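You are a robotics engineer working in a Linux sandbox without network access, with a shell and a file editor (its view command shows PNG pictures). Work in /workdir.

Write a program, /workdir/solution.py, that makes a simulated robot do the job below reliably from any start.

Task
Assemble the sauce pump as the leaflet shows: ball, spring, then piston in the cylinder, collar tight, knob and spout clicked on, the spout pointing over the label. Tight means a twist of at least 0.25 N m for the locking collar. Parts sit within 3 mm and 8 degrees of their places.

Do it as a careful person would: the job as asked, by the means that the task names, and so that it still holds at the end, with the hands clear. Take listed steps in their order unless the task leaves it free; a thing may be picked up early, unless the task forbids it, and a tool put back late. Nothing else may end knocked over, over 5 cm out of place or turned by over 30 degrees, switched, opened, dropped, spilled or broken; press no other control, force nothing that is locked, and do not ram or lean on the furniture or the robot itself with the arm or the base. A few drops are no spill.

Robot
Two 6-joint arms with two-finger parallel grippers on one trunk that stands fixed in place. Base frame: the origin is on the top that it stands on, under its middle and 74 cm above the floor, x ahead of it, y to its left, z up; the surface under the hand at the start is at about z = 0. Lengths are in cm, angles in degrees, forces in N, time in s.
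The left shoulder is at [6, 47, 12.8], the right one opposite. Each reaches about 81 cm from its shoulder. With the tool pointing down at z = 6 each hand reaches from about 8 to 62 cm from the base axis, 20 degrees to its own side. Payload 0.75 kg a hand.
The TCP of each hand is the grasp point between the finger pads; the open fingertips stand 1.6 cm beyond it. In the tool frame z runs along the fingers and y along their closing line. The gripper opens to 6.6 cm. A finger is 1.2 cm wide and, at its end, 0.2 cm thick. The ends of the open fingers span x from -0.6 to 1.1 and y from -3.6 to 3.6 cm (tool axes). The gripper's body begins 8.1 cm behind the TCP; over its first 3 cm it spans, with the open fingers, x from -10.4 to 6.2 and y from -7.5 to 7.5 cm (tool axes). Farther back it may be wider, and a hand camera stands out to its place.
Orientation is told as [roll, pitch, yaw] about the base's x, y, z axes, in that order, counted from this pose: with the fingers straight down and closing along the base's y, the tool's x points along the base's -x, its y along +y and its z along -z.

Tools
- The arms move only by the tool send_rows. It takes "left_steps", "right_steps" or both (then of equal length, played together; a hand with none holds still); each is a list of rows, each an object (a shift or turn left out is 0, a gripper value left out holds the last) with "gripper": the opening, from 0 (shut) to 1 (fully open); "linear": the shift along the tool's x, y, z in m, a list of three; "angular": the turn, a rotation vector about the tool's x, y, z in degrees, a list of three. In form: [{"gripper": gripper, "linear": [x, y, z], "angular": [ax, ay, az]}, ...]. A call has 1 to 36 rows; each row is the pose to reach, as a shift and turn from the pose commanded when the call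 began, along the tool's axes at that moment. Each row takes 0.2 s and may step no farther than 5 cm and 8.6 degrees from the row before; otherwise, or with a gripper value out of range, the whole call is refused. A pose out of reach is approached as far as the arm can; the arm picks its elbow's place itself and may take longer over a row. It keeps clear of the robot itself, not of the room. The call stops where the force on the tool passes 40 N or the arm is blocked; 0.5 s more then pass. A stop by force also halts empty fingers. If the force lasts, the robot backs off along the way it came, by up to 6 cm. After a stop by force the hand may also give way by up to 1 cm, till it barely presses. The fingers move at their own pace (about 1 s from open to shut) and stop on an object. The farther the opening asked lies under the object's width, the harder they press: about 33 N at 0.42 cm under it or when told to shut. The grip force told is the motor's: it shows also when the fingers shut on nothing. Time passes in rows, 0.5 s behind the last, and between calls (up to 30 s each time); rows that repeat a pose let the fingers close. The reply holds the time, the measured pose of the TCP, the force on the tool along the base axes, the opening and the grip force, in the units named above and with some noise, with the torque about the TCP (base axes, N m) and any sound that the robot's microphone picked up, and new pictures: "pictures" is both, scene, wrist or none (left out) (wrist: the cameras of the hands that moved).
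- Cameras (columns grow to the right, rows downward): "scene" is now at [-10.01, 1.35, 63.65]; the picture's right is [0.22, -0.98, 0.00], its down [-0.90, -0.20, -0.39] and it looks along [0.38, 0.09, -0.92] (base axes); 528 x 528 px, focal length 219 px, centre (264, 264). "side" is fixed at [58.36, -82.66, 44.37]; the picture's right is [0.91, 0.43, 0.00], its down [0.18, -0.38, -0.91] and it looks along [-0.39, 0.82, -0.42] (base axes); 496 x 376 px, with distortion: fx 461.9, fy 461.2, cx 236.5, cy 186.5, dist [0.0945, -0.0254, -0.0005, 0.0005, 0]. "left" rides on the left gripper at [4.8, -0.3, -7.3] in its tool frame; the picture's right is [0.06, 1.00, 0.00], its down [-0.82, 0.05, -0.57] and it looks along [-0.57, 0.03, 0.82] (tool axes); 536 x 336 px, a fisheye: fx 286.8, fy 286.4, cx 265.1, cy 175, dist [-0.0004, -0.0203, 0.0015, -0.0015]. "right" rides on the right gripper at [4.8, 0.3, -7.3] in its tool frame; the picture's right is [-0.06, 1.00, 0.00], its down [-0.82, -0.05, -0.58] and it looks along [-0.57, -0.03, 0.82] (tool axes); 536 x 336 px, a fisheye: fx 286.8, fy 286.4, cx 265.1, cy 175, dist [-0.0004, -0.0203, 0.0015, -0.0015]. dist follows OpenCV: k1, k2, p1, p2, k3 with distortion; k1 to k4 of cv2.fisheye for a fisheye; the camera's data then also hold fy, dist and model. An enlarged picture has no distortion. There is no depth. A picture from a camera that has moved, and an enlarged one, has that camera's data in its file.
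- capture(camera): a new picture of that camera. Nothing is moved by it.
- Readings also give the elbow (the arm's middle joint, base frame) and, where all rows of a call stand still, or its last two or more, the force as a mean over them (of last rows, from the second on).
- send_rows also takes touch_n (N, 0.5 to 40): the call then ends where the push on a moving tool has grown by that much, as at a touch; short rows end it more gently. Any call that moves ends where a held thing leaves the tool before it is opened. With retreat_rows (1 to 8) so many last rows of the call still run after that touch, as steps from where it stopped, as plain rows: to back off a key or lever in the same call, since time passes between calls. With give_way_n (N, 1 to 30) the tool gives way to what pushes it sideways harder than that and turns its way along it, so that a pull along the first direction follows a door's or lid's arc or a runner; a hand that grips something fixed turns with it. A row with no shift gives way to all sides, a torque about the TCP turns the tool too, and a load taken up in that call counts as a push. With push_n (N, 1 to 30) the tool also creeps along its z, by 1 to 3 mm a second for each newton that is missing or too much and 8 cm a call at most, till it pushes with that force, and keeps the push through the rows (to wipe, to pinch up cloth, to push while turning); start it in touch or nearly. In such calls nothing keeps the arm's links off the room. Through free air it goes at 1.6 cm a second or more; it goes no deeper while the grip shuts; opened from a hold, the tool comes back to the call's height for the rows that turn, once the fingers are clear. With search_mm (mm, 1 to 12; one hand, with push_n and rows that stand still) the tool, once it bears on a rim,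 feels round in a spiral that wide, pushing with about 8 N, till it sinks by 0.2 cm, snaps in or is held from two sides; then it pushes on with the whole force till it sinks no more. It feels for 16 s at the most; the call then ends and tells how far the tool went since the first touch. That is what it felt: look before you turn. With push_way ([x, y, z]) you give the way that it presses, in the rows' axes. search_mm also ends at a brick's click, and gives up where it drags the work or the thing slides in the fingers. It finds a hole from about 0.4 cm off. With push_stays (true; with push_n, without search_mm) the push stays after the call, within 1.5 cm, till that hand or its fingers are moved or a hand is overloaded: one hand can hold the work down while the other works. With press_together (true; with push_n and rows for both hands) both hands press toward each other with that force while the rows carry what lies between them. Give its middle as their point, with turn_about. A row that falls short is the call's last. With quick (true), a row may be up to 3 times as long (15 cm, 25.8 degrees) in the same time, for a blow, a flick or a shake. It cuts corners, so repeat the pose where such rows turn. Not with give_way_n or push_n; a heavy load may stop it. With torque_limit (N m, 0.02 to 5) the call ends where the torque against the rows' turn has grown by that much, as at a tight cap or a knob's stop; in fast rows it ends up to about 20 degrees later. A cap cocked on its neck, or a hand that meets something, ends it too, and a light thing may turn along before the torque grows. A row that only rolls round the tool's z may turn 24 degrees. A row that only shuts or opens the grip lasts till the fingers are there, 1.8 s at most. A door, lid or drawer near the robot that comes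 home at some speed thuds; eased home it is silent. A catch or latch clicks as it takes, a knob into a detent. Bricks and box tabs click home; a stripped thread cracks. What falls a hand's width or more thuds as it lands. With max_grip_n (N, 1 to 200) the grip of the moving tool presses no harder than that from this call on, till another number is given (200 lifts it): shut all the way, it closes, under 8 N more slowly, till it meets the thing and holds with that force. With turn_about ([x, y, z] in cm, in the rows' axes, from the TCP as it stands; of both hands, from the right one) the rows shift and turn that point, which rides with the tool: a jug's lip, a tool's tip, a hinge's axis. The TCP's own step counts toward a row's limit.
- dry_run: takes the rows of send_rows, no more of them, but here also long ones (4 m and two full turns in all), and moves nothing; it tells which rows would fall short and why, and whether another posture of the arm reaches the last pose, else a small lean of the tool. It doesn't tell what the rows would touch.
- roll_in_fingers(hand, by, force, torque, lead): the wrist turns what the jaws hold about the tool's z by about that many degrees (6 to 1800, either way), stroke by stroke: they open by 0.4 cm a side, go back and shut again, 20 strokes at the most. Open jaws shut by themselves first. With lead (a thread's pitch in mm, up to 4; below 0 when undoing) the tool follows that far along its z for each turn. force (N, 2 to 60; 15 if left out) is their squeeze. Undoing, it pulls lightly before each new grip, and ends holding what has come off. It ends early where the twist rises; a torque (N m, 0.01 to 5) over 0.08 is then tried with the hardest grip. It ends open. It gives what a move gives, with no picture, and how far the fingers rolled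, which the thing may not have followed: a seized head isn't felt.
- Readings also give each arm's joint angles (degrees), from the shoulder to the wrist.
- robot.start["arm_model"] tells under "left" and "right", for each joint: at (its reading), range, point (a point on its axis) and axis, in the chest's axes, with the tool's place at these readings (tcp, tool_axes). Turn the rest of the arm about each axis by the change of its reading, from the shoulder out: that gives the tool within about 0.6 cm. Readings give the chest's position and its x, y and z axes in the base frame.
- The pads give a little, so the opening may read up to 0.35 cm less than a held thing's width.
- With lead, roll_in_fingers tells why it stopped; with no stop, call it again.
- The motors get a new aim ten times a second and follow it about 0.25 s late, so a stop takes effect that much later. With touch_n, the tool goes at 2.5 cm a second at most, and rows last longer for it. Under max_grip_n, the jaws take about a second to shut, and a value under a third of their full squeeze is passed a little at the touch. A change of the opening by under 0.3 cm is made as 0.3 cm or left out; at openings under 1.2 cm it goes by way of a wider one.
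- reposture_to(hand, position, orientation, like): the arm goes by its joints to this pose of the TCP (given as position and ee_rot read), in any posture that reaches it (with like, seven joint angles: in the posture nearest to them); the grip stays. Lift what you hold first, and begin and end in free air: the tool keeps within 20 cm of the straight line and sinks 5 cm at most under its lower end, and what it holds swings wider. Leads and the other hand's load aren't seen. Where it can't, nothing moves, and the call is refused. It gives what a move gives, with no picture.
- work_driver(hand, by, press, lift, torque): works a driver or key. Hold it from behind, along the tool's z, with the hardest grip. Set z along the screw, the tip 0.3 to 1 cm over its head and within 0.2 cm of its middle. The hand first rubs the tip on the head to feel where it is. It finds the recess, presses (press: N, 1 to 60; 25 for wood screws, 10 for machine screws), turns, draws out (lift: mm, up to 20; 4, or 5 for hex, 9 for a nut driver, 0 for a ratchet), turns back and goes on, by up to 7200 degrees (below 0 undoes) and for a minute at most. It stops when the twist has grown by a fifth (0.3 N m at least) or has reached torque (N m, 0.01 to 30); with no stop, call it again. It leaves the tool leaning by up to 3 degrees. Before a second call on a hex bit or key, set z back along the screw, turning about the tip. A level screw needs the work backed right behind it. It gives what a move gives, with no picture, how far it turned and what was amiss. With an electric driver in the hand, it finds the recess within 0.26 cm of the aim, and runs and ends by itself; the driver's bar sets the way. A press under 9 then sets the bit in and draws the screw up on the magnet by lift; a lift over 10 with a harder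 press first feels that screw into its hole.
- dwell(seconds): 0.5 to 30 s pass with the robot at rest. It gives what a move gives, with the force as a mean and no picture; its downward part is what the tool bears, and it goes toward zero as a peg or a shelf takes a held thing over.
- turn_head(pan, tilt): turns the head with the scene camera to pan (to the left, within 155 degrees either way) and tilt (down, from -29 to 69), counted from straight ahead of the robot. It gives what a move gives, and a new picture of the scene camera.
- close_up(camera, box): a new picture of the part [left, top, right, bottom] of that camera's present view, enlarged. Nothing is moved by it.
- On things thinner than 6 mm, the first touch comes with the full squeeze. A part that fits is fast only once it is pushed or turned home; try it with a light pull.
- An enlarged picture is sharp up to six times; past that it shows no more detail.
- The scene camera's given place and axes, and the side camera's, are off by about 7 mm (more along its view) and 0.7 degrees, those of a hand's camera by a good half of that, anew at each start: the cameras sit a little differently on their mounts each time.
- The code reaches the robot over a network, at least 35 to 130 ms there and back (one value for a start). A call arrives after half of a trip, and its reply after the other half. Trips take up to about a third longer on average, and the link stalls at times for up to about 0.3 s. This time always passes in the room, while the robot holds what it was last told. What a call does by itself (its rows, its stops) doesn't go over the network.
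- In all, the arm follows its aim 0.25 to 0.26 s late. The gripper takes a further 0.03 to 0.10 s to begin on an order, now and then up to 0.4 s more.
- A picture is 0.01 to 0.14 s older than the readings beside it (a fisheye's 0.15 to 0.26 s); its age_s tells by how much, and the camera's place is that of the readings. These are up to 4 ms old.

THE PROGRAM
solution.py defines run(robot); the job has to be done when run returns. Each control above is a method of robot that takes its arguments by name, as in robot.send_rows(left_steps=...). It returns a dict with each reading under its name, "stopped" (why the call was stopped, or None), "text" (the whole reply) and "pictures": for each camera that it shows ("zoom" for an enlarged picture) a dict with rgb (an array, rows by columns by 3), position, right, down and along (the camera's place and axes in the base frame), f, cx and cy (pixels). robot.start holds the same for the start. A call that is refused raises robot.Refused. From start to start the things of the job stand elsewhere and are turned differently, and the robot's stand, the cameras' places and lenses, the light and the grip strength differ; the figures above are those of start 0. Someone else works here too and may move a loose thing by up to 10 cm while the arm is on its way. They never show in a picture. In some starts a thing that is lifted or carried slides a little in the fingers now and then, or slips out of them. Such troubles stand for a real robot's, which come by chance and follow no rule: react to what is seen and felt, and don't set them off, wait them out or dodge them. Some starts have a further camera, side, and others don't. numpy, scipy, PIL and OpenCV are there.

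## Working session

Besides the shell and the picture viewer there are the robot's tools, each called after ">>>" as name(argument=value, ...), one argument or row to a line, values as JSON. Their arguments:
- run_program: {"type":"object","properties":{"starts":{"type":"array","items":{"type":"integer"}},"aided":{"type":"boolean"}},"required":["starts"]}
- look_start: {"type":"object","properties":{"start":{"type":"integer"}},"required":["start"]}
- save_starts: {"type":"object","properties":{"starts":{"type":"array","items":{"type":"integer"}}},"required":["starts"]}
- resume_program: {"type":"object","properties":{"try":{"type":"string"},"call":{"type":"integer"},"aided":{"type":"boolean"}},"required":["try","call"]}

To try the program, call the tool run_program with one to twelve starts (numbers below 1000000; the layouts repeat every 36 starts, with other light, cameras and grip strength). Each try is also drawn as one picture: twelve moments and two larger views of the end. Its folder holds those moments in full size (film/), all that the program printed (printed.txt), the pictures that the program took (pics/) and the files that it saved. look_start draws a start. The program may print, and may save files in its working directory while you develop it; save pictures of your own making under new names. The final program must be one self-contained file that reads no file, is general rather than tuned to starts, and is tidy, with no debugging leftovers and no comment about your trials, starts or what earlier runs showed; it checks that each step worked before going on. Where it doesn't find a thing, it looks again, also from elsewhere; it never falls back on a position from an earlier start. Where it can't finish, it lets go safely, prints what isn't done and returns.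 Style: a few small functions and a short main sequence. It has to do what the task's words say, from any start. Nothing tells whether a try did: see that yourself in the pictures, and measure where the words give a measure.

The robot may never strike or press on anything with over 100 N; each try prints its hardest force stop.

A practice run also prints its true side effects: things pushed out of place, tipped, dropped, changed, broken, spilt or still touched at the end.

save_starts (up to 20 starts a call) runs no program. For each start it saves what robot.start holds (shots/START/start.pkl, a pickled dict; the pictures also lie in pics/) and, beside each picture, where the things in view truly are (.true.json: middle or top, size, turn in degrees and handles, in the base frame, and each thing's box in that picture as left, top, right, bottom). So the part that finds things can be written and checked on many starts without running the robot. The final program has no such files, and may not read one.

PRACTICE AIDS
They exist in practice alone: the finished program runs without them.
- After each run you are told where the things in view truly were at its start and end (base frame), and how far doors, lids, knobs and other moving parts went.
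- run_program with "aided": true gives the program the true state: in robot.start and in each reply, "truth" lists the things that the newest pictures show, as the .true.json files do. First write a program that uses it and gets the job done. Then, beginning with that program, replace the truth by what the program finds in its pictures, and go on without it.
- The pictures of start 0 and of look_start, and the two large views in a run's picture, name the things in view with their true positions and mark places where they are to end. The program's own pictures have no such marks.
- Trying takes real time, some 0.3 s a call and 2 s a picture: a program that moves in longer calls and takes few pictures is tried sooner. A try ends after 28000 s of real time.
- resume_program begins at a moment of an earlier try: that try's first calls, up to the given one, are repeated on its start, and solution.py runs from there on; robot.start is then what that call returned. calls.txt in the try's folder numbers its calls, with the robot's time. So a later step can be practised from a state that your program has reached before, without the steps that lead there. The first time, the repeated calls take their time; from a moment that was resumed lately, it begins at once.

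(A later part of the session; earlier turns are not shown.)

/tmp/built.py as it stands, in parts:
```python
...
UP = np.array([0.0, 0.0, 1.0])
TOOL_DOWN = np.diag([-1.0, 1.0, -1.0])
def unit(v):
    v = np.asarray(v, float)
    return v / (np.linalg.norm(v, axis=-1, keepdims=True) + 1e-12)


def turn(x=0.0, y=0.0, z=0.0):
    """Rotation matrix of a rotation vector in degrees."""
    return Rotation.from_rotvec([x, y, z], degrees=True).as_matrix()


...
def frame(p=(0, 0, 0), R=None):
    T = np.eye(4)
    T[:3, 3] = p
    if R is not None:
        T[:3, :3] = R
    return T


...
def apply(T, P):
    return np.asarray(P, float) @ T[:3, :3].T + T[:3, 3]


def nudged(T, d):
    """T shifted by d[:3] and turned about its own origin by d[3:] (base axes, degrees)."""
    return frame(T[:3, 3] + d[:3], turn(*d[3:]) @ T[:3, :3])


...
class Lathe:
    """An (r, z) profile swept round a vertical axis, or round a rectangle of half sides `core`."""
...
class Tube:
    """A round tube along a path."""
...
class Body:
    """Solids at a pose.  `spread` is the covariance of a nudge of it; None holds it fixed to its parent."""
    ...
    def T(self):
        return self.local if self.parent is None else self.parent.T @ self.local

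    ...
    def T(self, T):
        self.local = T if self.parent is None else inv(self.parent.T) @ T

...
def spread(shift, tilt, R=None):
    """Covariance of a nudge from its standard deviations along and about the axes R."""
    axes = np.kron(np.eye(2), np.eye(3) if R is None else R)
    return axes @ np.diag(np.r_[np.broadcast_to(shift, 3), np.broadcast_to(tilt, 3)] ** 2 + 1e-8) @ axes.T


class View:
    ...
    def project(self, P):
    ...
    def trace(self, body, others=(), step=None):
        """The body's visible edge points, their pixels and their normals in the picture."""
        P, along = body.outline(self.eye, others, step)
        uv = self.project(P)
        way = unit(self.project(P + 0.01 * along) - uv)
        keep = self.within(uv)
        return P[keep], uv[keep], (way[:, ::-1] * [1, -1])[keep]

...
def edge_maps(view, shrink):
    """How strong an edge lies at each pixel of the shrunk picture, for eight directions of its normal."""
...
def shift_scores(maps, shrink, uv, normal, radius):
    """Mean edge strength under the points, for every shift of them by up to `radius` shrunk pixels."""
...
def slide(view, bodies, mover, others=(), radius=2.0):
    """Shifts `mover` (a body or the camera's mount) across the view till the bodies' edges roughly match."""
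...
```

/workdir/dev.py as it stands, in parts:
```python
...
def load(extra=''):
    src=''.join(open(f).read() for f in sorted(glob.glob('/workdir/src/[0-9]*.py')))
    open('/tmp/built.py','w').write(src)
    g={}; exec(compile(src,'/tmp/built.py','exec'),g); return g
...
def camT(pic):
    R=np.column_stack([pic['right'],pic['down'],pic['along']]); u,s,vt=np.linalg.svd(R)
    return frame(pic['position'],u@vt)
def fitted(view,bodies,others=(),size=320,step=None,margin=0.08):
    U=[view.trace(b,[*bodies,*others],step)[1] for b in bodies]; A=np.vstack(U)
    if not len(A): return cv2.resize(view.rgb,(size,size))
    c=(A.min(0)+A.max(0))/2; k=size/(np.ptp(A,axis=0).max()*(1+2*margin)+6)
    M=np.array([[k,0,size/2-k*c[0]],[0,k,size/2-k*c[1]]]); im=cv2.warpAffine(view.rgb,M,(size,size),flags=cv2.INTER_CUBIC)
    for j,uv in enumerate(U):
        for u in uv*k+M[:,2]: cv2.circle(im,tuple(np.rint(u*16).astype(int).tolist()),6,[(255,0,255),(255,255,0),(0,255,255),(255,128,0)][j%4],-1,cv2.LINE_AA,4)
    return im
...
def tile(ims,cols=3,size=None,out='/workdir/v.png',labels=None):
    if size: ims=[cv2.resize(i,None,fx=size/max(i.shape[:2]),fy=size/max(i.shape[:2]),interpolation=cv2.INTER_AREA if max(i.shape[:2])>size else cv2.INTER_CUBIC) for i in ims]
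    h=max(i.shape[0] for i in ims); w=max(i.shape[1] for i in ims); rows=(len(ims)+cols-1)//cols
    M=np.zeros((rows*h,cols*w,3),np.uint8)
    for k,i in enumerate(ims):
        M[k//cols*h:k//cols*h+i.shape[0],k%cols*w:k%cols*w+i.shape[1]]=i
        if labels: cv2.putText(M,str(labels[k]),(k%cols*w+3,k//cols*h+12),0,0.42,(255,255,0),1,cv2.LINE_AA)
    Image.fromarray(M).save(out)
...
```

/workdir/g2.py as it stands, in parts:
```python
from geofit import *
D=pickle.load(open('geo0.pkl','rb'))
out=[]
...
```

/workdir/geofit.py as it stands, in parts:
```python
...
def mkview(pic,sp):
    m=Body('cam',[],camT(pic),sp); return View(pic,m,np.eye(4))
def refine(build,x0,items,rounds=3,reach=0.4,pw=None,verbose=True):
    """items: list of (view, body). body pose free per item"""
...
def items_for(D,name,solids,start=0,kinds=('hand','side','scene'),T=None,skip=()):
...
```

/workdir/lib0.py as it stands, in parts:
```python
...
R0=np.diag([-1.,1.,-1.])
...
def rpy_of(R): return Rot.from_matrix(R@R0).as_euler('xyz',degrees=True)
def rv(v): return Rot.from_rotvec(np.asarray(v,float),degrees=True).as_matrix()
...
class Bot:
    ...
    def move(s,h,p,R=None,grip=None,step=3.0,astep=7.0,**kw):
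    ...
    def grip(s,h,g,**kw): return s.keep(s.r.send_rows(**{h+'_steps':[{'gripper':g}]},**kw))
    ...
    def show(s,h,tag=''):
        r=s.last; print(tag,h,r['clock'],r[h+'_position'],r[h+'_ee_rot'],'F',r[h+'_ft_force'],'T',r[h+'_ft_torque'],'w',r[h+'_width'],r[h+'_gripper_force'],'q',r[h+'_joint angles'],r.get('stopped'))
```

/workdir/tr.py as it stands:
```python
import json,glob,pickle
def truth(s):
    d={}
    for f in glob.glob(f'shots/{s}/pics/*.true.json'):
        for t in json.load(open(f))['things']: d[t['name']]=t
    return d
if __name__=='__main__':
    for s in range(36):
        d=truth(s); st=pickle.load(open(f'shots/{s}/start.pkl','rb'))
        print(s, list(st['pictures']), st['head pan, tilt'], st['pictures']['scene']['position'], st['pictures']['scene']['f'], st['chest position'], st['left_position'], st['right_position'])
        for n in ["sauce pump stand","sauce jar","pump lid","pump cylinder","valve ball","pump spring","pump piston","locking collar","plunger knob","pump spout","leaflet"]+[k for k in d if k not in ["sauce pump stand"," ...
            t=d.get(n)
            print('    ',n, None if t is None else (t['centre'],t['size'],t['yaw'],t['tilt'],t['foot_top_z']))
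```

View /workdir/v.png

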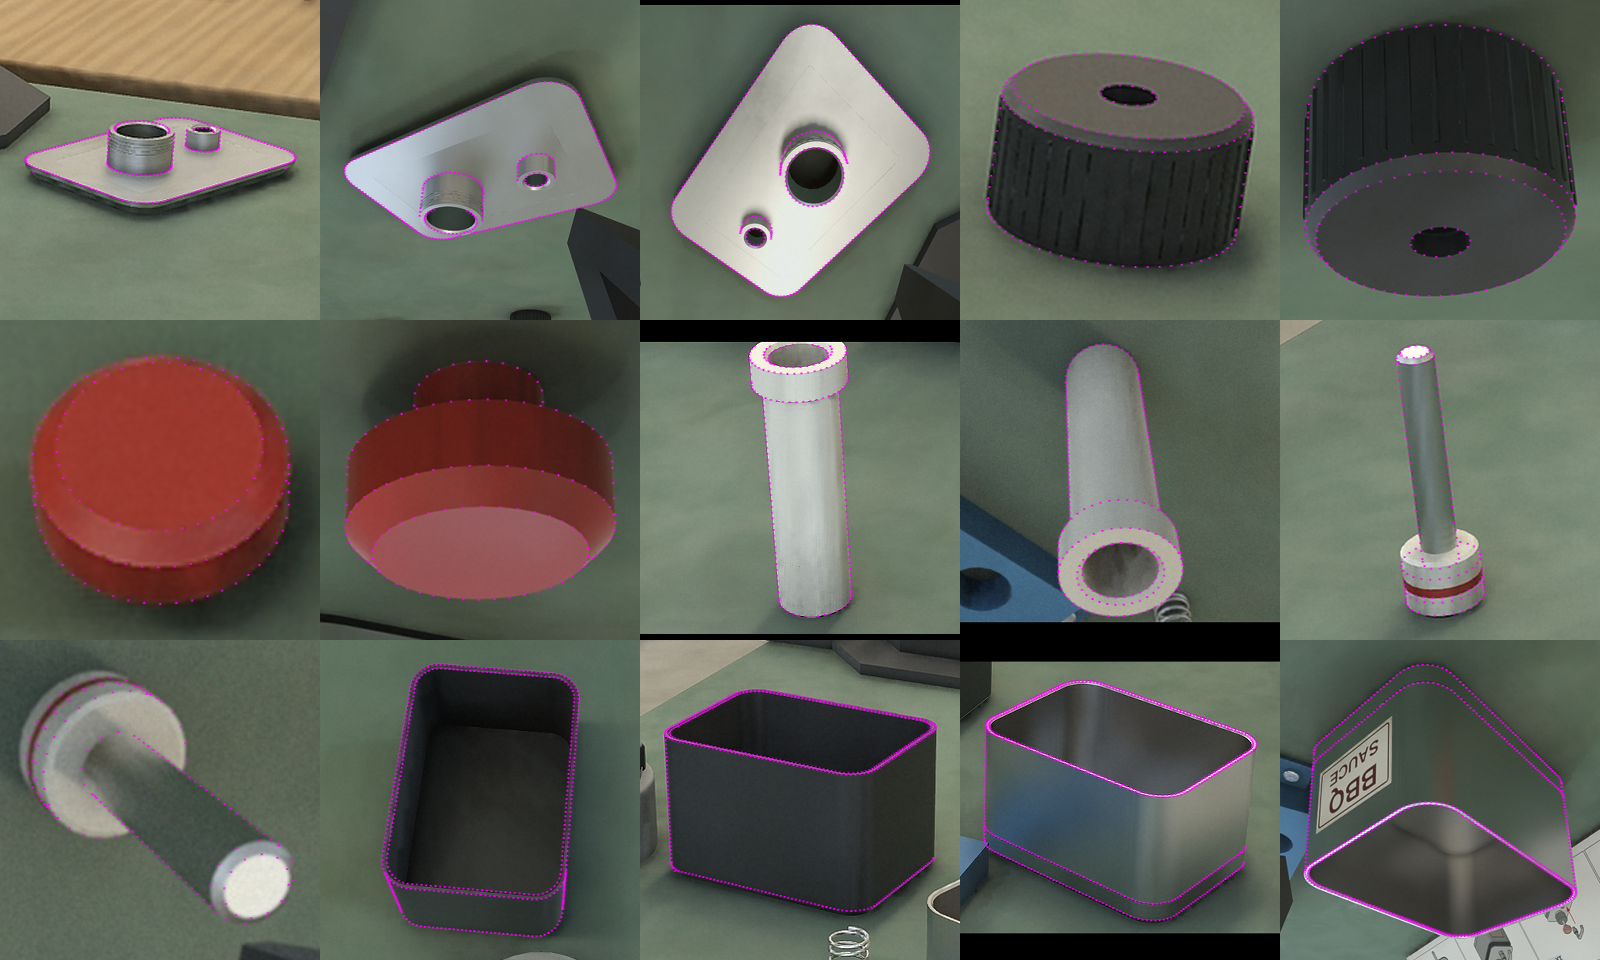

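```bash
cd /workdir; cat > g3.py <<'E'
from geofit import *
D=pickle.load(open('geo0.pkl','rb'))
out=[]
def pis(R=1.05,z0=0.1,z1=0.45,z2=0.75,z3=1.2,z5=1.3,R2=0.95,r=0.5,z4=7.65,rt=0.38):
    return [Lathe([(0,0),(0.9,0),(R,z0),(R,z1),(R,z2),(R,z3),(R2,z5),(r,z5),(r,z4),(rt,7.8),(0,7.8)],rims=[2,3,4,5,7,8,9])]
it=items_for(D,'piston',pis()); refine(pis,dict(z0=0.1,z1=0.45,z2=0.75,z3=1.2,z5=1.3,r=0.5,z4=7.65,rt=0.38),it,5); out+=it[1:3]
def spout(rp=0.5,zs=1.2,zt=3.0,rt=0.55,H=5.95,L=6.2,rb=1.2,zn=3.8):
    path=np.vstack([[0,0,zt],arc((-rb,H-rb),rb,0,90),arc((-L+rb,H-rb),rb,90,180),[0,-L,zn]])
    return [Lathe([(0,0),(rp-0.1,0),(rp,0.15),(rp,zs),(0.95,zs),(0.95,zt),(0,zt)],rims=[1,3,4,5]),Tube(path,rt),Lathe([(0,zn),(rt,zn),(rt,zn+0.1),(0,zn+0.1)],at=(0,-L),rims=[1])]
best=None
v=mkview(D[73]['pic'],spread(0.7,4))
for flip in (90,-90):
  for yaw in range(0,360,10):
    R=turn(z=yaw)@turn(y=flip); T=frame(np.array([39,-28.3,0.9])-R@[0,-2.9,3.25],R)
    v.mount.T=camT(v.picture); b=Body('s',spout(),T,step=0.2); slide(v,[b],v.mount,radius=3.5)
    P,uv,n=v.trace(b); s=shift_scores(edge_maps(v,4),4,uv,n,1).max()
    if best is None or s>best[0]: best=(s,T,flip,yaw)
print(best[0],best[2:])
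it=items_for(D,'spout',spout(),T=best[1])
for v,b in it: b.spread=spread(0.3,8); v.mount.spread=None; fit([v],[b],reach=0.7)
refine(spout,dict(rp=0.5,zs=1.2,zt=3.0,rt=0.55,H=5.95,L=6.2,rb=1.2,zn=3.8),it,6); out+=it
for v,b in it: print(b.T[:3])
tile([fitted(v,[b],size=400,step=0.2) for v,b in out]+[cv2.resize(D[i]['pic']['rgb'][a:b,c:d],(400,400),interpolation=cv2.INTER_CUBIC) for i,a,b,c,d in [(71,150,480,150,480),([i for i,d in enumerate(D) if d['tag']=='side pump spring'][0],90,270,160,340)]],4)
E
time python3 g3.py
```

```text
4 mad px 0.23 z0=0.327(0.027) z1=0.597(0.027) z2=0.328(0.028) z3=1.303(0.026) z5=1.402(0.028) r=0.484(0.002) z4=7.631(0.016) rt=0.372(0.003)
match [0.54, 0.7, 0.58, 0.58]
0.62842345 (-90, 290)
5 mad px 0.43 rp=0.476(0.006) zs=1.270(0.008) zt=2.903(0.008) rt=0.551(0.002) H=5.978(0.010) L=6.202(0.013) rb=1.148(0.017) zn=3.885(0.027)
match [0.4, 0.24, 0.37, 0.29]
[[ -0.12   0.96  -0.26  42.93]
 [  0.06   0.27   0.96 -31.21]
 [  0.99   0.1   -0.09   1.07]]
[[ -0.04   0.94  -0.33  42.74]
 [ -0.01   0.33   0.94 -30.13]
 [  1.     0.04  -0.01   0.72]]
[[ -0.03   0.95  -0.32  42.81]
 [  0.03   0.32   0.95 -30.35]
 [  1.     0.02  -0.04   0.91]]
[[ -0.04   0.96  -0.29  42.94]
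 [  0.07   0.29   0.95 -30.15]
 [  1.     0.02  -0.08   0.78]]
real	0m6.075s
user	0m6.600s
sys	0m0.132s
```

View /workdir/v.png

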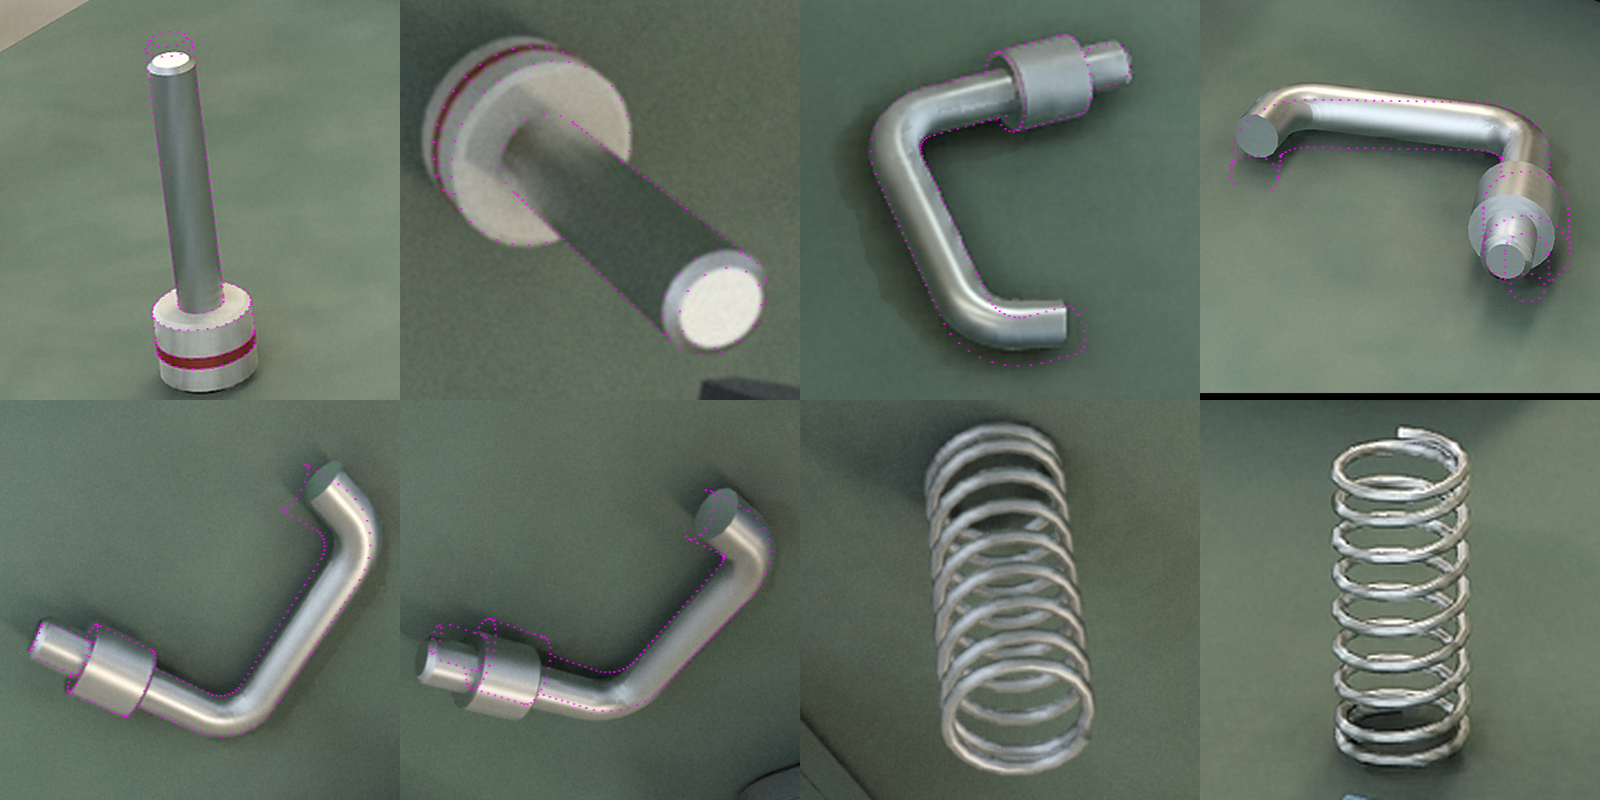

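```bash
cd /workdir; cat >> dev.py <<'E'
def rectify(view,T,xr,yr,k=60,grid=1.0):
    """plane spanned by T's first two axes; x right, y up"""
    xs=np.arange(xr[0],xr[1],1/k); ys=np.arange(yr[1],yr[0],-1/k); X,Y=np.meshgrid(xs,ys)
    uv=view.project(apply(T,np.stack([X,Y,0*X],-1))).astype(np.float32)
    im=cv2.remap(view.rgb,uv,None,cv2.INTER_CUBIC); o=im.copy()
    for x in np.arange(np.ceil(xr[0]),xr[1],grid): u=int(round((x-xr[0])*k)); cv2.line(o,(u,0),(u,im.shape[0]),(255,255,0),1); cv2.putText(im,f'{x:g}',(u+2,12),0,0.4,(255,255,255)); cv2.putText(o,f'{x:g}',(u+2,12),0,0.4,(255,255,255))
    for y in np.arange(np.ceil(yr[0]),yr[1],grid): u=int(round((yr[1]-y)*k)); cv2.line(o,(0,u),(im.shape[1],u),(255,255,0),1); cv2.putText(im,f'{y:g}',(2,u-2),0,0.4,(255,255,255)); cv2.putText(o,f'{y:g}',(2,u-2),0,0.4,(255,255,255))
    return cv2.addWeighted(im,0.65,o,0.35,0)
E
cat > g4.py <<'E'
from geofit import *
D=pickle.load(open('geo0.pkl','rb'))
g=lambda t:mkview([d for d in D if d['tag']==t][0]['pic'],None)
R=np.array([[-0.04,0.94,-0.33],[-0.01,0.33,0.94],[1,0.04,-0.01]]); a=-np.array([0.955,0.28,0]); s=np.array([-0.28,0.955,0])
v=g('scene pump spout'); v.mount.T=nudged(v.mount.T,np.array([0,0,-0.6,0,0,0]))
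ims=[rectify(v,frame([42.6,-31.1,0.8],np.column_stack([a,s,np.cross(a,s)])),(-1.6,7.6),(-1,8),70)]
for n,c in (('pump piston',[6.7,-25.3,0]),('pump spring',[24.4,-12.4,0])):
    v=g('side '+n); w=unit((np.array(c)-v.eye)*[1,1,0]); r=np.cross(w,UP)
    ims.append(rectify(v,frame(c,np.column_stack([r,UP,-w])),(-2.5,2.5),(-1.5,7.5) if 'spr' in n else (-1.5,8.5),63))
Image.fromarray(np.hstack([i[:630] for i in ims])).save('v.png')
E
python3 g4.py
```

```text
Traceback (most recent call last):
  File "/workdir/g4.py", line 10, in <module>
    Image.fromarray(np.hstack([i[:630] for i in ims])).save('v.png')
                    ~~~~~~~~~^^^^^^^^^^^^^^^^^^^^^^^^
ValueError: all the input array dimensions except for the concatenation axis must match exactly, but along dimension 0, the array at index 0 has size 630 and the array at index 2 has size 567
```

View /workdir/v.png

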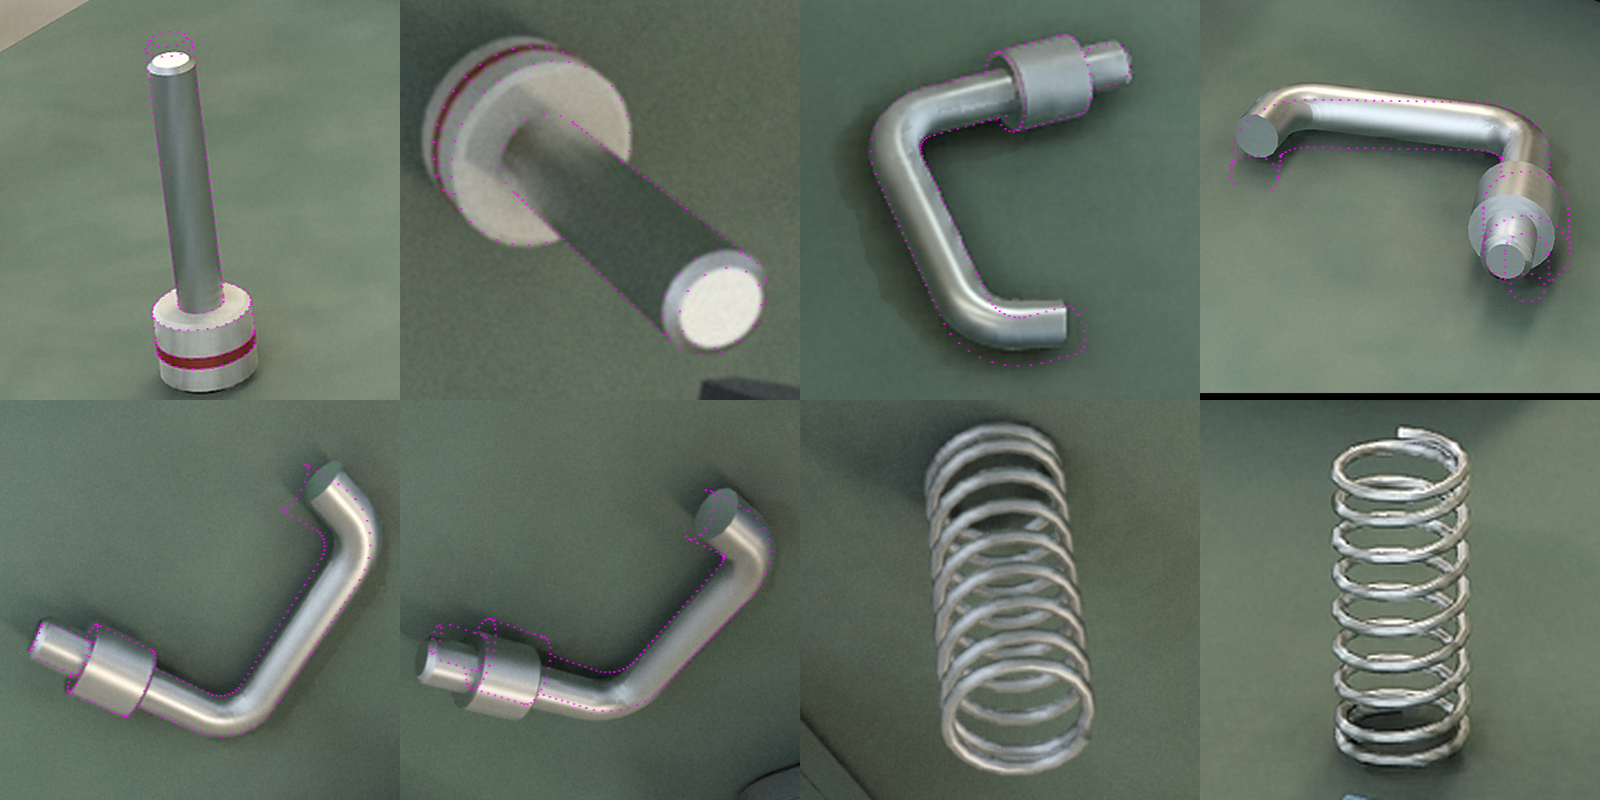

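```bash
cd /workdir; sed -i "s/(-1.5,7.5) if 'spr' in n else (-1.5,8.5)/(-1.5,8.5)/" g4.py; python3 g4.py
```

```text
(no output)
```

View /workdir/v.png

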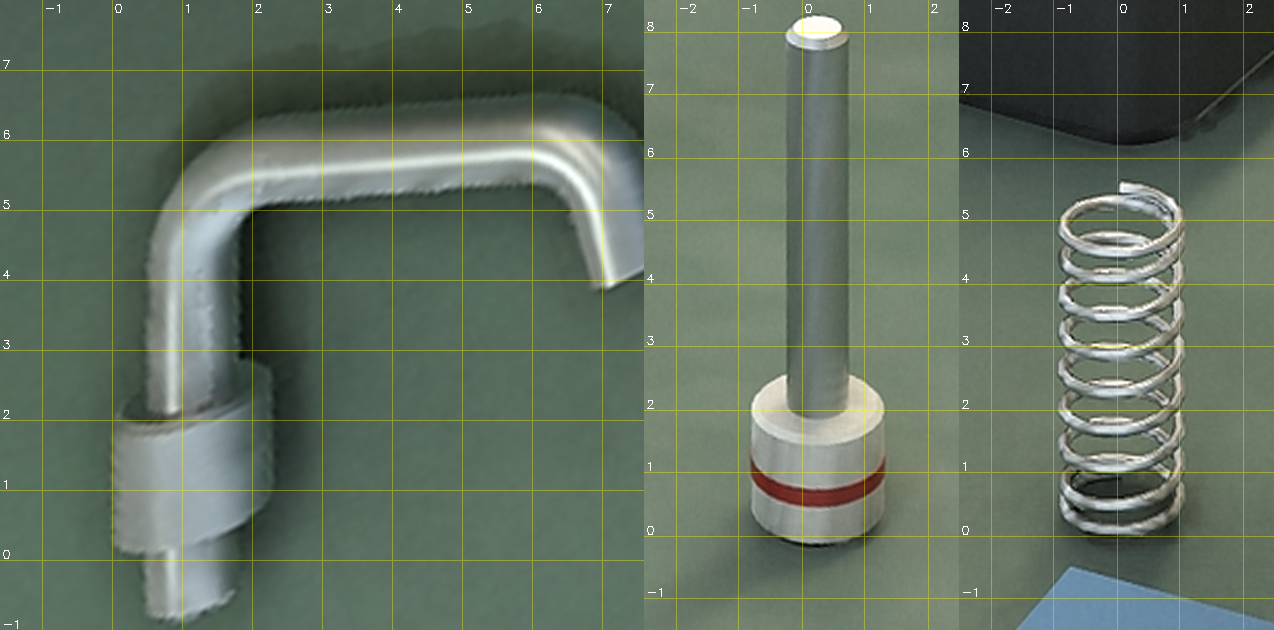

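```bash
cd /workdir; cat > g3.py <<'E'
from geofit import *
D=pickle.load(open('geo0.pkl','rb'))
out=[]
def pis(R=1.05,z0=0.1,z1=0.7,z2=1.0,z3=1.7,r=0.49,z4=7.65,rt=0.38):
    return [Lathe([(0,0),(0.9,0),(R,z0),(R,z1),(R,z2),(R,z3),(r,z3+0.1),(r,z4),(rt,7.8),(0,7.8)],rims=[2,3,4,5,7,8])]
it=items_for(D,'piston',pis()); refine(pis,dict(z0=0.1,z1=0.7,z2=1.0,z3=1.7,r=0.49,z4=7.65,rt=0.38),it,5); out+=it[1:3]
def bent(c,cut):
    c=np.array(c,float); t=np.linspace(0,1,9)[:,None]; o=[c[:1]]
    for a,b,d in zip(c,c[1:],c[2:]): o.append((1-t)**2*(b+cut*unit(a-b))+2*t*(1-t)*b+t**2*(b+cut*unit(d-b)))
    return np.vstack(o+[c[-1:]])
def spout(rp=0.5,zs=1.2,zt=2.9,rt=0.55,H=6.0,H2=6.3,L1=5.6,L=6.2,cut=1.3,zn=4.4):
    path=bent([[0,0,zt],[0,0,H],[0,-L1,H2],[0,-L,zn]],cut)
    return [Lathe([(0,0),(rp-0.1,0),(rp,0.15),(rp,zs),(0.95,zs),(0.95,zt),(0,zt)],rims=[1,3,4,5]),Tube(path,rt)]
R=turn(z=286)@turn(y=-90)@turn(x=0); T=frame([42.2,-31.3,0.9],R)
it=items_for(D,'spout',spout(),T=T)
for v,b in it: b.spread=spread(0.3,8); v.mount.spread=None; fit([v],[b],reach=0.7)
refine(spout,dict(rp=0.5,zs=1.2,zt=2.9,rt=0.55,H=6.0,H2=6.3,L1=5.6,L=6.2,cut=1.3,zn=4.4),it,4); 
refine(spout,dict(rp=0.5,zs=1.2,zt=2.9,rt=0.55,H=6.0,H2=6.3,L1=5.6,L=6.2,cut=1.3,zn=4.4),it,6,reach=0.7); out+=it
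for v,b in it[:2]: print(b.T[:3])
def spr(R=0.92,w=0.08,z0=0.1,z1=0.3,z2=4.5,t=0.75):
    a=np.linspace(0,9,500); return [Tube(np.c_[R*np.cos(a*2*np.pi),R*np.sin(a*2*np.pi),np.interp(a,[0,t,9-t,9],[z0,z1,z2,4.72])],w)]
it=items_for(D,'spring',spr()); refine(spr,dict(R=0.92,w=0.08,z0=0.1,z1=0.3,z2=4.5,t=0.75),it,6,reach=0.3); out+=it
tile([fitted(v,[b],size=320,step=0.2) for v,b in out],5)
E
time python3 g3.py
```

```text
4 mad px 0.16 z0=0.211(0.030) z1=0.783(0.027) z2=1.055(0.026) z3=1.752(0.024) r=0.488(0.002) z4=7.631(0.011) rt=0.380(0.003)
match [0.56, 0.8, 0.65, 0.65]
3 mad px 0.41 rp=0.443(0.007) zs=1.270(0.011) zt=2.872(0.014) rt=0.530(0.002) H=6.036(0.019) H2=6.343(0.034) L1=5.537(0.032) L=6.186(0.063) cut=1.219(0.030) zn=4.264(0.167)
match [0.37, 0.38, 0.31, 0.28]
5 mad px 0.34 rp=0.435(0.006) zs=1.261(0.011) zt=2.874(0.014) rt=0.536(0.002) H=6.070(0.017) H2=6.464(0.024) L1=5.611(0.028) L=6.038(0.046) cut=1.213(0.028) zn=4.514(0.195)
match [0.39, 0.41, 0.34, 0.29]
[[ -0.04   0.96  -0.29  42.76]
 [ -0.     0.29   0.96 -31.68]
 [  1.     0.04  -0.01   0.33]]
[[ -0.05   0.98  -0.21  41.75]
 [ -0.02   0.21   0.98 -30.32]
 [  1.     0.06   0.     0.03]]
5 mad px 0.49 R=0.896(0.002) w=0.064(0.001) z0=0.171(0.012) z1=0.391(0.011) z2=4.526(0.011) t=0.978(0.014)
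match [0.25, 0.45, 0.35, 0.38]
real	0m8.922s
user	0m9.575s
sys	0m0.138s
```

View /workdir/v.png

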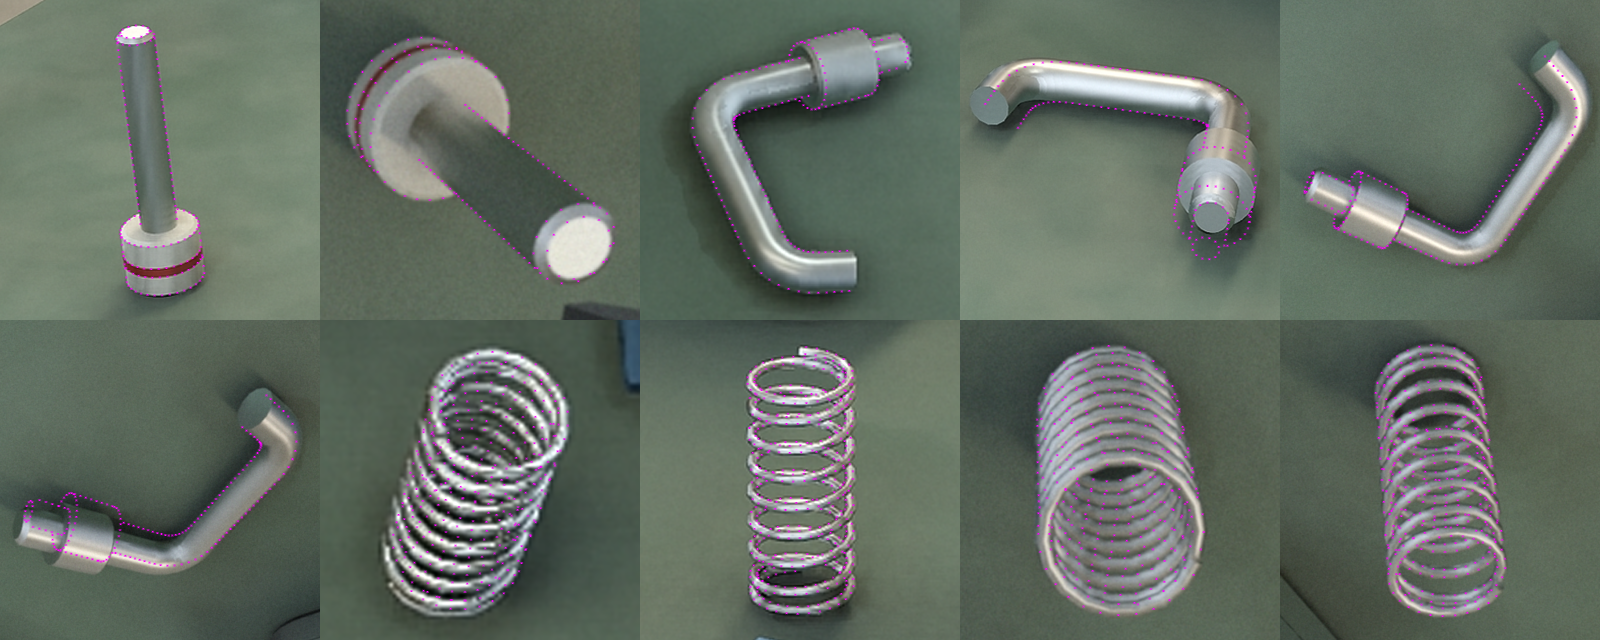

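```bash
cd /workdir; cat >> dev.py <<'E'
def loadpic(path):
    p=json.load(open(path[:-4]+'.json')); p={k:(np.array(v) if isinstance(v,list) else v) for k,v in p.items()}; p['rgb']=np.array(Image.open(path).convert('RGB')); return p
def rotm(rpy): return Rotation.from_euler('xyz',rpy,degrees=True).as_matrix()@TOOL_DOWN
E
cat > g4.py <<'E'
from geofit import *
ims=[]
v=mkview(loadpic('runs/006_start0/pics/005_zoom.png'),None); T=frame([28.01,-41.94,13.97],rotm([0.4,-0.1,25.1]))
a=rectify(v,T@frame([0,-3.4,0],np.array([[1,0,0],[0,0,1],[0,-1,0]])),(-9,9),(-4,12),40,1)
v=mkview(loadpic('runs/006_start0/pics/009_zoom.png'),None); T=frame([27.91,-42.08,14.0],rotm([0,0.3,115.1]))
b=rectify(v,T@frame([0,0,0],np.array([[0,0,-1],[1,0,0],[0,-1,0]])),(-9,9),(-4,12),40,1)
Image.fromarray((255*(np.hstack([a,b])/255.)**0.7).astype(np.uint8)).save('v.png')
E
python3 g4.py
```

```text
(no output)
```

View /workdir/v.png

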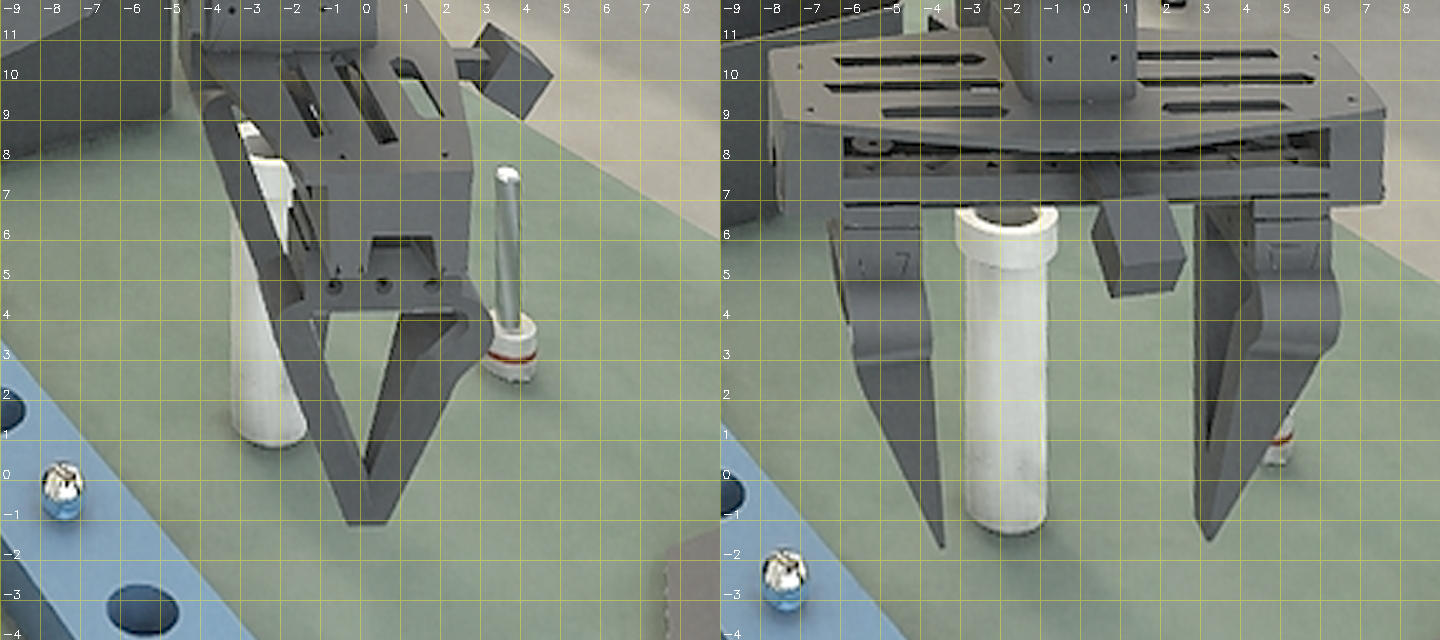

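```bash
cd /workdir; cat > exp/e4.py <<'E'
def run(robot):
    b=Bot(robot)
    T={t['name']:t for t in robot.start['truth']}
    D=[]
    def rec(tag,r,h=None):
        D.append(dict(tag=tag,pic=r['pictures']['zoom'],hand=h,read={k:v for k,v in b.last.items() if k not in('pictures','text','arm_model')}))
    b.move('right',[30,-47,24],rotm([0,0,0])); b.move('left',[30,47,24],rotm([0,0,0]))
    for h in ('left','right'):
        for g in (0.25,0.6,1):
            b.grip(h,g); b.grip(h,g)
            rec('fingers',robot.close_up(camera=h,box=[118,30,418,330]),h)
    rng=np.random.default_rng(1)
    def look(h,name,yaw,tilt,roll,dist,rad=9):
        c=np.array(T[name]['centre']) if name!='rack' else np.array(T['valve ball']['centre'])+[0,-5,0]
        sh=np.array([6,47 if h=='left' else -47]); az=np.degrees(np.arctan2(*(c[:2]-sh)[::-1]))
        R=rv([0,0,az])@rv([0,-tilt,0])@rv([roll,0,0])@rv([0,0,yaw])@R0
        al=R@np.array([-0.34,0,0.94])
        p=c-al*dist-R@np.array([4.8,0,-7.3]); p[2]=max(p[2],17)
        b.move(h,p,R); r=b.move(h,p,R); b.show(h,name); print('   want',p.round(1),rpy_of(R).round(1))
        rec('hand '+name,robot.close_up(camera=h,box=[128,0,408,280]),h)
    for h,names in (('left',['pump lid','sauce jar','sauce pump stand']),('right',['rack','sauce pump stand','sauce jar'])):
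        for n in names:
            near=n in('pump lid','rack')
            for k in range(7):
                look(h,n,rng.uniform(-90,90) if near else rng.uniform(-50,50),rng.uniform(-15,15) if near else rng.uniform(10,35),rng.uniform(-15,15),rng.uniform(26,32))
        b.move(h,[30,47 if h=='left' else -47,26],rotm([0,0,0]))
    pickle.dump(dict(D=D,start={k:v for k,v in robot.start.items()}),open('kin.pkl','wb'))
E
cat lib0.py exp/e4.py > solution.py
```

```text
(no output)
```

>>> run_program(
  starts=[3,7],
  aided=true,
)

```text
start 3: the program ran to its end; ended at 141 s after 148 calls; force stops 0; side effects: none; picture: runs/008_start3/film.png
truly, at the start (base frame, cm): sauce pump stand middle [27.3, -7.3, 4.3], turned -79.0 degrees; sauce jar middle [27.7, 9.1, 4.3], turned 20.0 degrees; pump lid middle [25.7, 29.2, 1.6], turned -3.0 degrees; pump cylinder middle [43.9, -5.5, 5.4], turned -112.0 degrees; valve ball middle [28.5, -28.0, 2.8], turned -90.0 degrees; pump spring middle [42.0, -26.2, 2.4], turned -15.0 degrees; pump piston middle [43.2, -11.3, 3.9], turned 168.0 degrees; locking collar middle [50.1, 7.0, 1.4], turned 6.0 degrees; plunger knob middle [25.3, 48.7, 1.4], turned 87.0 degrees; pump spout middle [39.6, -18.5, 0.9], turned -80.0 degrees; leaflet middle [58.3, -30.7, 13.3], turned -90.0 degrees
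truly, at the end (base frame, cm): sauce pump stand middle [27.3, -7.3, 4.3], turned -79.0 degrees; sauce jar middle [27.7, 9.1, 4.3], turned 20.0 degrees; pump lid middle [25.7, 29.2, 1.6], turned -3.0 degrees; pump cylinder middle [43.9, -5.5, 5.4], turned -112.0 degrees; valve ball middle [28.5, -28.0, 2.8], turned -90.0 degrees; pump spring middle [42.0, -26.2, 2.4], turned -15.0 degrees; pump piston middle [43.2, -11.3, 3.9], turned 168.0 degrees; locking collar middle [50.1, 7.0, 1.4], turned 6.0 degrees; plunger knob middle [25.3, 48.7, 1.4], turned 87.0 degrees; pump spout middle [39.6, -18.5, 0.9], turned -80.0 degrees; leaflet middle [58.3, -30.7, 13.3], turned -90.0 degrees; tined rotor middle [31.0, 85.5, 6.1], turned -90.0 degrees
0.13, 0.2, 0.08] w 6.54 0.0 q [47.4, -25.4, 0.0, 129.6, 19.2, 48.5, -34.3] None
   want [ 23.4 -20.9  18.1] [  1.5 -31.6  71.9]
sauce pump stand right 113.8 [19.14, -15.04, 19.66] [-9.5, -21.7, 58.0] F [-0.4, -10.0, -4.4] T [0.24, 0.05, 0.11] w 6.54 0.1 q [76.8, -13.5, 0.0, 113.9, -17.8, 63.1, 26.3] None
   want [ 18.9 -14.2  19.7] [ -9.9 -20.2  56.4]
sauce pump stand right 115.7 [18.73, -14.87, 22.08] [1.8, -18.6, 38.7] F [-1.2, -0.9, 2.1] T [-0.29, 0.04, -0.01] w 6.54 0.1 q [73.5, -13.2, 0.0, 107.7, -9.5, 69.3, 36.6] None
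   want [ 18.8 -15.   22. ] [  1.6 -18.6  39. ]
sauce pump stand right 119.2 [27.53, -22.58, 20.15] [-17.1, -25.7, 115.0] F [4.7, 3.5, 2.3] T [0.19, -0.15, -0.09] w 6.54 0.1 q [36.2, -20.7, 0.0, 121.5, 24.2, 58.4, -83.9] None
   want [ 27.4 -22.6  20.3] [-17.4 -25.5 115.2]
sauce pump stand right 121.9 [22.66, -21.86, 18.23] [-0.7, -33.2, 73.5] F [7.3, 7.0, 4.6] T [-0.23, 0.15, 0.12] w 6.54 0.1 q [48.0, -29.0, 0.0, 132.5, 17.8, 47.1, -34.0] None
   want [ 22.7 -21.8  18.2] [ -0.7 -33.4  73.4]
sauce jar right 124.8 [20.15, -3.55, 19.01] [8.0, -25.6, 33.4] F [-0.8, -9.9, -3.2] T [0.2, 0.05, 0.05] w 6.54 0.0 q [76.8, 3.8, 0.0, 96.8, -13.4, 55.7, 46.7] None
   want [19.1  2.3 19.1] [  9.4 -21.9  23. ]
sauce jar right 127.3 [20.06, -4.51, 20.26] [-6.6, -29.8, 69.5] F [3.3, 13.2, 3.5] T [-0.22, 0.11, -0.03] w 6.54 0.1 q [76.1, -0.7, 0.0, 101.0, -12.6, 51.4, 13.7] None
   want [20.  -4.5 20.1] [ -6.5 -29.6  69.5]
sauce jar right 129.5 [29.05, -1.18, 21.39] [13.8, -14.4, 71.3] F [-9.7, -15.3, -8.4] T [0.23, -0.1, -0.03] w 6.54 0.0 q [56.8, 23.8, 0.0, 61.7, 17.0, 84.3, -16.5] None
   want [29.  -1.2 21.4] [ 13.3 -14.3  71.4]
sauce jar right 131.8 [19.69, -1.99, 18.83] [2.9, -27.0, 51.7] F [3.6, 14.7, 3.6] T [-0.24, 0.12, 0.01] w 6.54 0.0 q [76.6, 5.6, 0.0, 94.9, -10.3, 54.1, 28.4] None
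   want [16.6 -2.7 19.1] [  1.7 -32.9  44.7]
sauce jar right 133.4 [19.68, -2.01, 18.82] [2.9, -27.0, 51.7] F [3.7, 14.1, 2.2] T [-0.22, 0.1, 0.0] w 6.54 0.0 q [76.6, 5.5, 0.0, 95.0, -10.3, 54.1, 28.4] None
   want [17.8  0.2 22.6] [  3.9 -21.   35.5]
sauce jar right 135.1 [22.08, -6.32, 18.71] [11.3, -33.1, 55.5] F [5.2, 11.7, 3.2] T [-0.28, 0.07, 0.04] w 6.54 0.1 q [65.9, -4.5, 0.0, 110.1, 8.5, 40.3, 2.1] None
   want [22.1 -6.2 18.7] [ 11.  -32.9  55.7]
sauce jar right 137.4 [22.29, -2.27, 23.96] [-4.0, -17.4, 71.3] F [-4.6, -14.2, -8.1] T [0.24, -0.13, 0.01] w 6.54 0.0 q [71.7, 11.2, 0.0, 75.1, -4.2, 76.4, 1.3] None
   want [22.3 -2.2 23.8] [ -3.8 -17.6  71.1]

start 7: the program ran to its end; ended at 144 s after 148 calls; force stops 0; side effects: none; picture: runs/008_start7/film.png
truly, at the start (base frame, cm): sauce pump stand middle [20.3, -3.0, 4.3], turned 60.0 degrees; sauce jar middle [43.8, 1.8, 4.3], turned -148.0 degrees; pump lid middle [26.3, 29.4, 1.6], turned -68.0 degrees; pump cylinder middle [14.6, -20.0, 5.4], turned 53.0 degrees; valve ball middle [28.5, -28.0, 2.8], turned -90.0 degrees; pump spring middle [38.3, -16.6, 2.4], turned -155.0 degrees; pump piston middle [41.8, -21.2, 3.9], turned 18.0 degrees; locking collar middle [24.3, 11.0, 1.4], turned -166.0 degrees; plunger knob middle [34.3, 17.0, 1.4], turned -161.0 degrees; pump spout middle [20.5, -31.6, 0.9], turned -20.0 degrees; leaflet middle [58.8, -31.1, 13.3], turned -89.0 degrees
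truly, at the end (base frame, cm): sauce pump stand middle [20.3, -3.0, 4.3], turned 60.0 degrees; sauce jar middle [43.8, 1.8, 4.3], turned -148.0 degrees; pump lid middle [26.3, 29.4, 1.6], turned -68.0 degrees; pump cylinder middle [14.6, -20.0, 5.4], turned 53.0 degrees; valve ball middle [28.5, -28.0, 2.8], turned -90.0 degrees; pump spring middle [38.3, -16.6, 2.4], turned -155.0 degrees; pump piston middle [41.8, -21.2, 3.9], turned 18.0 degrees; locking collar middle [24.3, 11.0, 1.4], turned -166.0 degrees; plunger knob middle [34.3, 17.0, 1.4], turned -161.0 degrees; pump spout middle [20.5, -31.6, 0.9], turned -20.0 degrees; leaflet middle [58.8, -31.1, 13.3], turned -89.0 degrees; tined rotor middle [31.0, 85.5, 6.1], turned -90.0 degrees
.8] T [-0.24, 0.12, 0.13] w 6.6 0.0 q [58.0, -22.9, 0.0, 127.6, 18.6, 47.9, -33.7] None
   want [ 18.9 -17.1  18.1] [  1.5 -31.6  82.1]
sauce pump stand right 115.5 [15.82, -14.56, 19.18] [-4.3, -26.5, 74.2] F [-0.7, -9.9, -6.4] T [0.28, 0.0, 0.05] w 6.6 0.0 q [76.2, -19.4, 0.0, 121.1, -6.6, 52.2, 5.8] None
   want [ 13.3 -11.3  19.7] [ -9.9 -20.2  66.6]
sauce pump stand right 117.3 [15.75, -14.4, 19.29] [-4.1, -26.3, 73.6] F [-0.3, -8.1, -5.0] T [0.26, 0.03, 0.0] w 6.6 0.1 q [76.5, -19.1, 0.0, 120.5, -6.7, 52.7, 6.7] None
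   want [ 13.3 -12.   22. ] [  1.6 -18.6  49.2]
sauce pump stand right 120.1 [23.14, -18.04, 20.36] [-17.1, -25.6, 125.1] F [-8.6, -6.9, -6.0] T [0.15, -0.23, -0.1] w 6.6 0.1 q [47.8, -18.9, 0.0, 119.6, 23.5, 57.9, -82.2] None
   want [ 23.1 -18.   20.3] [-17.4 -25.5 125.4]
sauce pump stand right 122.8 [18.38, -18.04, 18.19] [-0.6, -33.5, 83.4] F [6.2, 9.8, 2.9] T [-0.09, -0.04, 0.05] w 6.6 0.0 q [58.8, -26.3, 0.0, 130.8, 17.9, 45.8, -33.6] None
   want [ 18.4 -18.1  18.2] [ -0.7 -33.4  83.6]
sauce jar right 126.4 [33.61, -2.24, 19.11] [9.2, -21.9, 6.2] F [-8.4, -14.8, -6.4] T [0.25, -0.03, 0.08] w 6.6 0.0 q [63.1, 19.8, 0.0, 73.3, -13.8, 67.5, 58.2] None
   want [33.6 -2.3 19.1] [  9.4 -21.9   6.4]
sauce jar right 129.2 [32.63, -8.97, 20.07] [-6.5, -29.6, 52.9] F [7.2, 12.5, 2.5] T [0.22, -0.04, 0.03] w 6.6 0.0 q [59.1, 2.5, 0.0, 97.4, -12.2, 52.0, 13.0] None
   want [32.6 -9.  20.1] [ -6.5 -29.6  52.9]
sauce jar right 131.4 [42.21, -8.57, 21.49] [13.5, -14.5, 54.9] F [-15.1, -14.2, -8.8] T [0.06, 0.02, 0.02] w 6.6 0.1 q [40.5, 27.7, 0.0, 55.2, 16.7, 86.6, -15.6] None
   want [42.  -8.4 21.4] [ 13.3 -14.3  54.8]
sauce jar right 134.2 [29.79, -6.46, 19.17] [1.3, -33.4, 28.3] F [5.0, 11.3, 0.7] T [0.03, 0.02, 0.04] w 6.6 0.2 q [67.7, 4.8, 0.0, 97.5, -24.6, 52.6, 49.6] None
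   want [29.8 -6.4 19.1] [  1.7 -32.9  28.1]
sauce jar right 136.3 [31.81, -3.67, 22.71] [4.2, -20.8, 18.8] F [-8.5, -14.9, -7.5] T [0.13, -0.16, 0.1] w 6.6 0.0 q [63.7, 16.6, 0.0, 70.5, -11.8, 75.2, 45.4] None
   want [31.8 -3.9 22.6] [  3.9 -21.   18.9]
sauce jar right 138.6 [34.12, -11.41, 18.61] [11.5, -33.0, 39.0] F [8.7, 10.9, 2.7] T [-0.18, 0.1, 0.05] w 6.6 0.0 q [49.1, -1.5, 0.0, 106.8, 9.0, 40.8, 1.6] None
   want [ 34.1 -11.3  18.7] [ 11.  -32.9  39.1]
sauce jar right 140.8 [35.33, -7.45, 23.9] [-4.1, -17.7, 54.4] F [-9.3, -14.8, -8.7] T [0.22, -0.14, -0.02] w 6.6 0.0 q [55.2, 14.6, 0.0, 70.5, -4.5, 77.4, 1.7] None
   want [35.4 -7.5 23.8] [ -3.8 -17.6  54.5]
```

```bash
cd /workdir; ls runs
```

```text
002_start1
004_start0
005_start0
006_start0
007_start0
008_start3
008_start7
```

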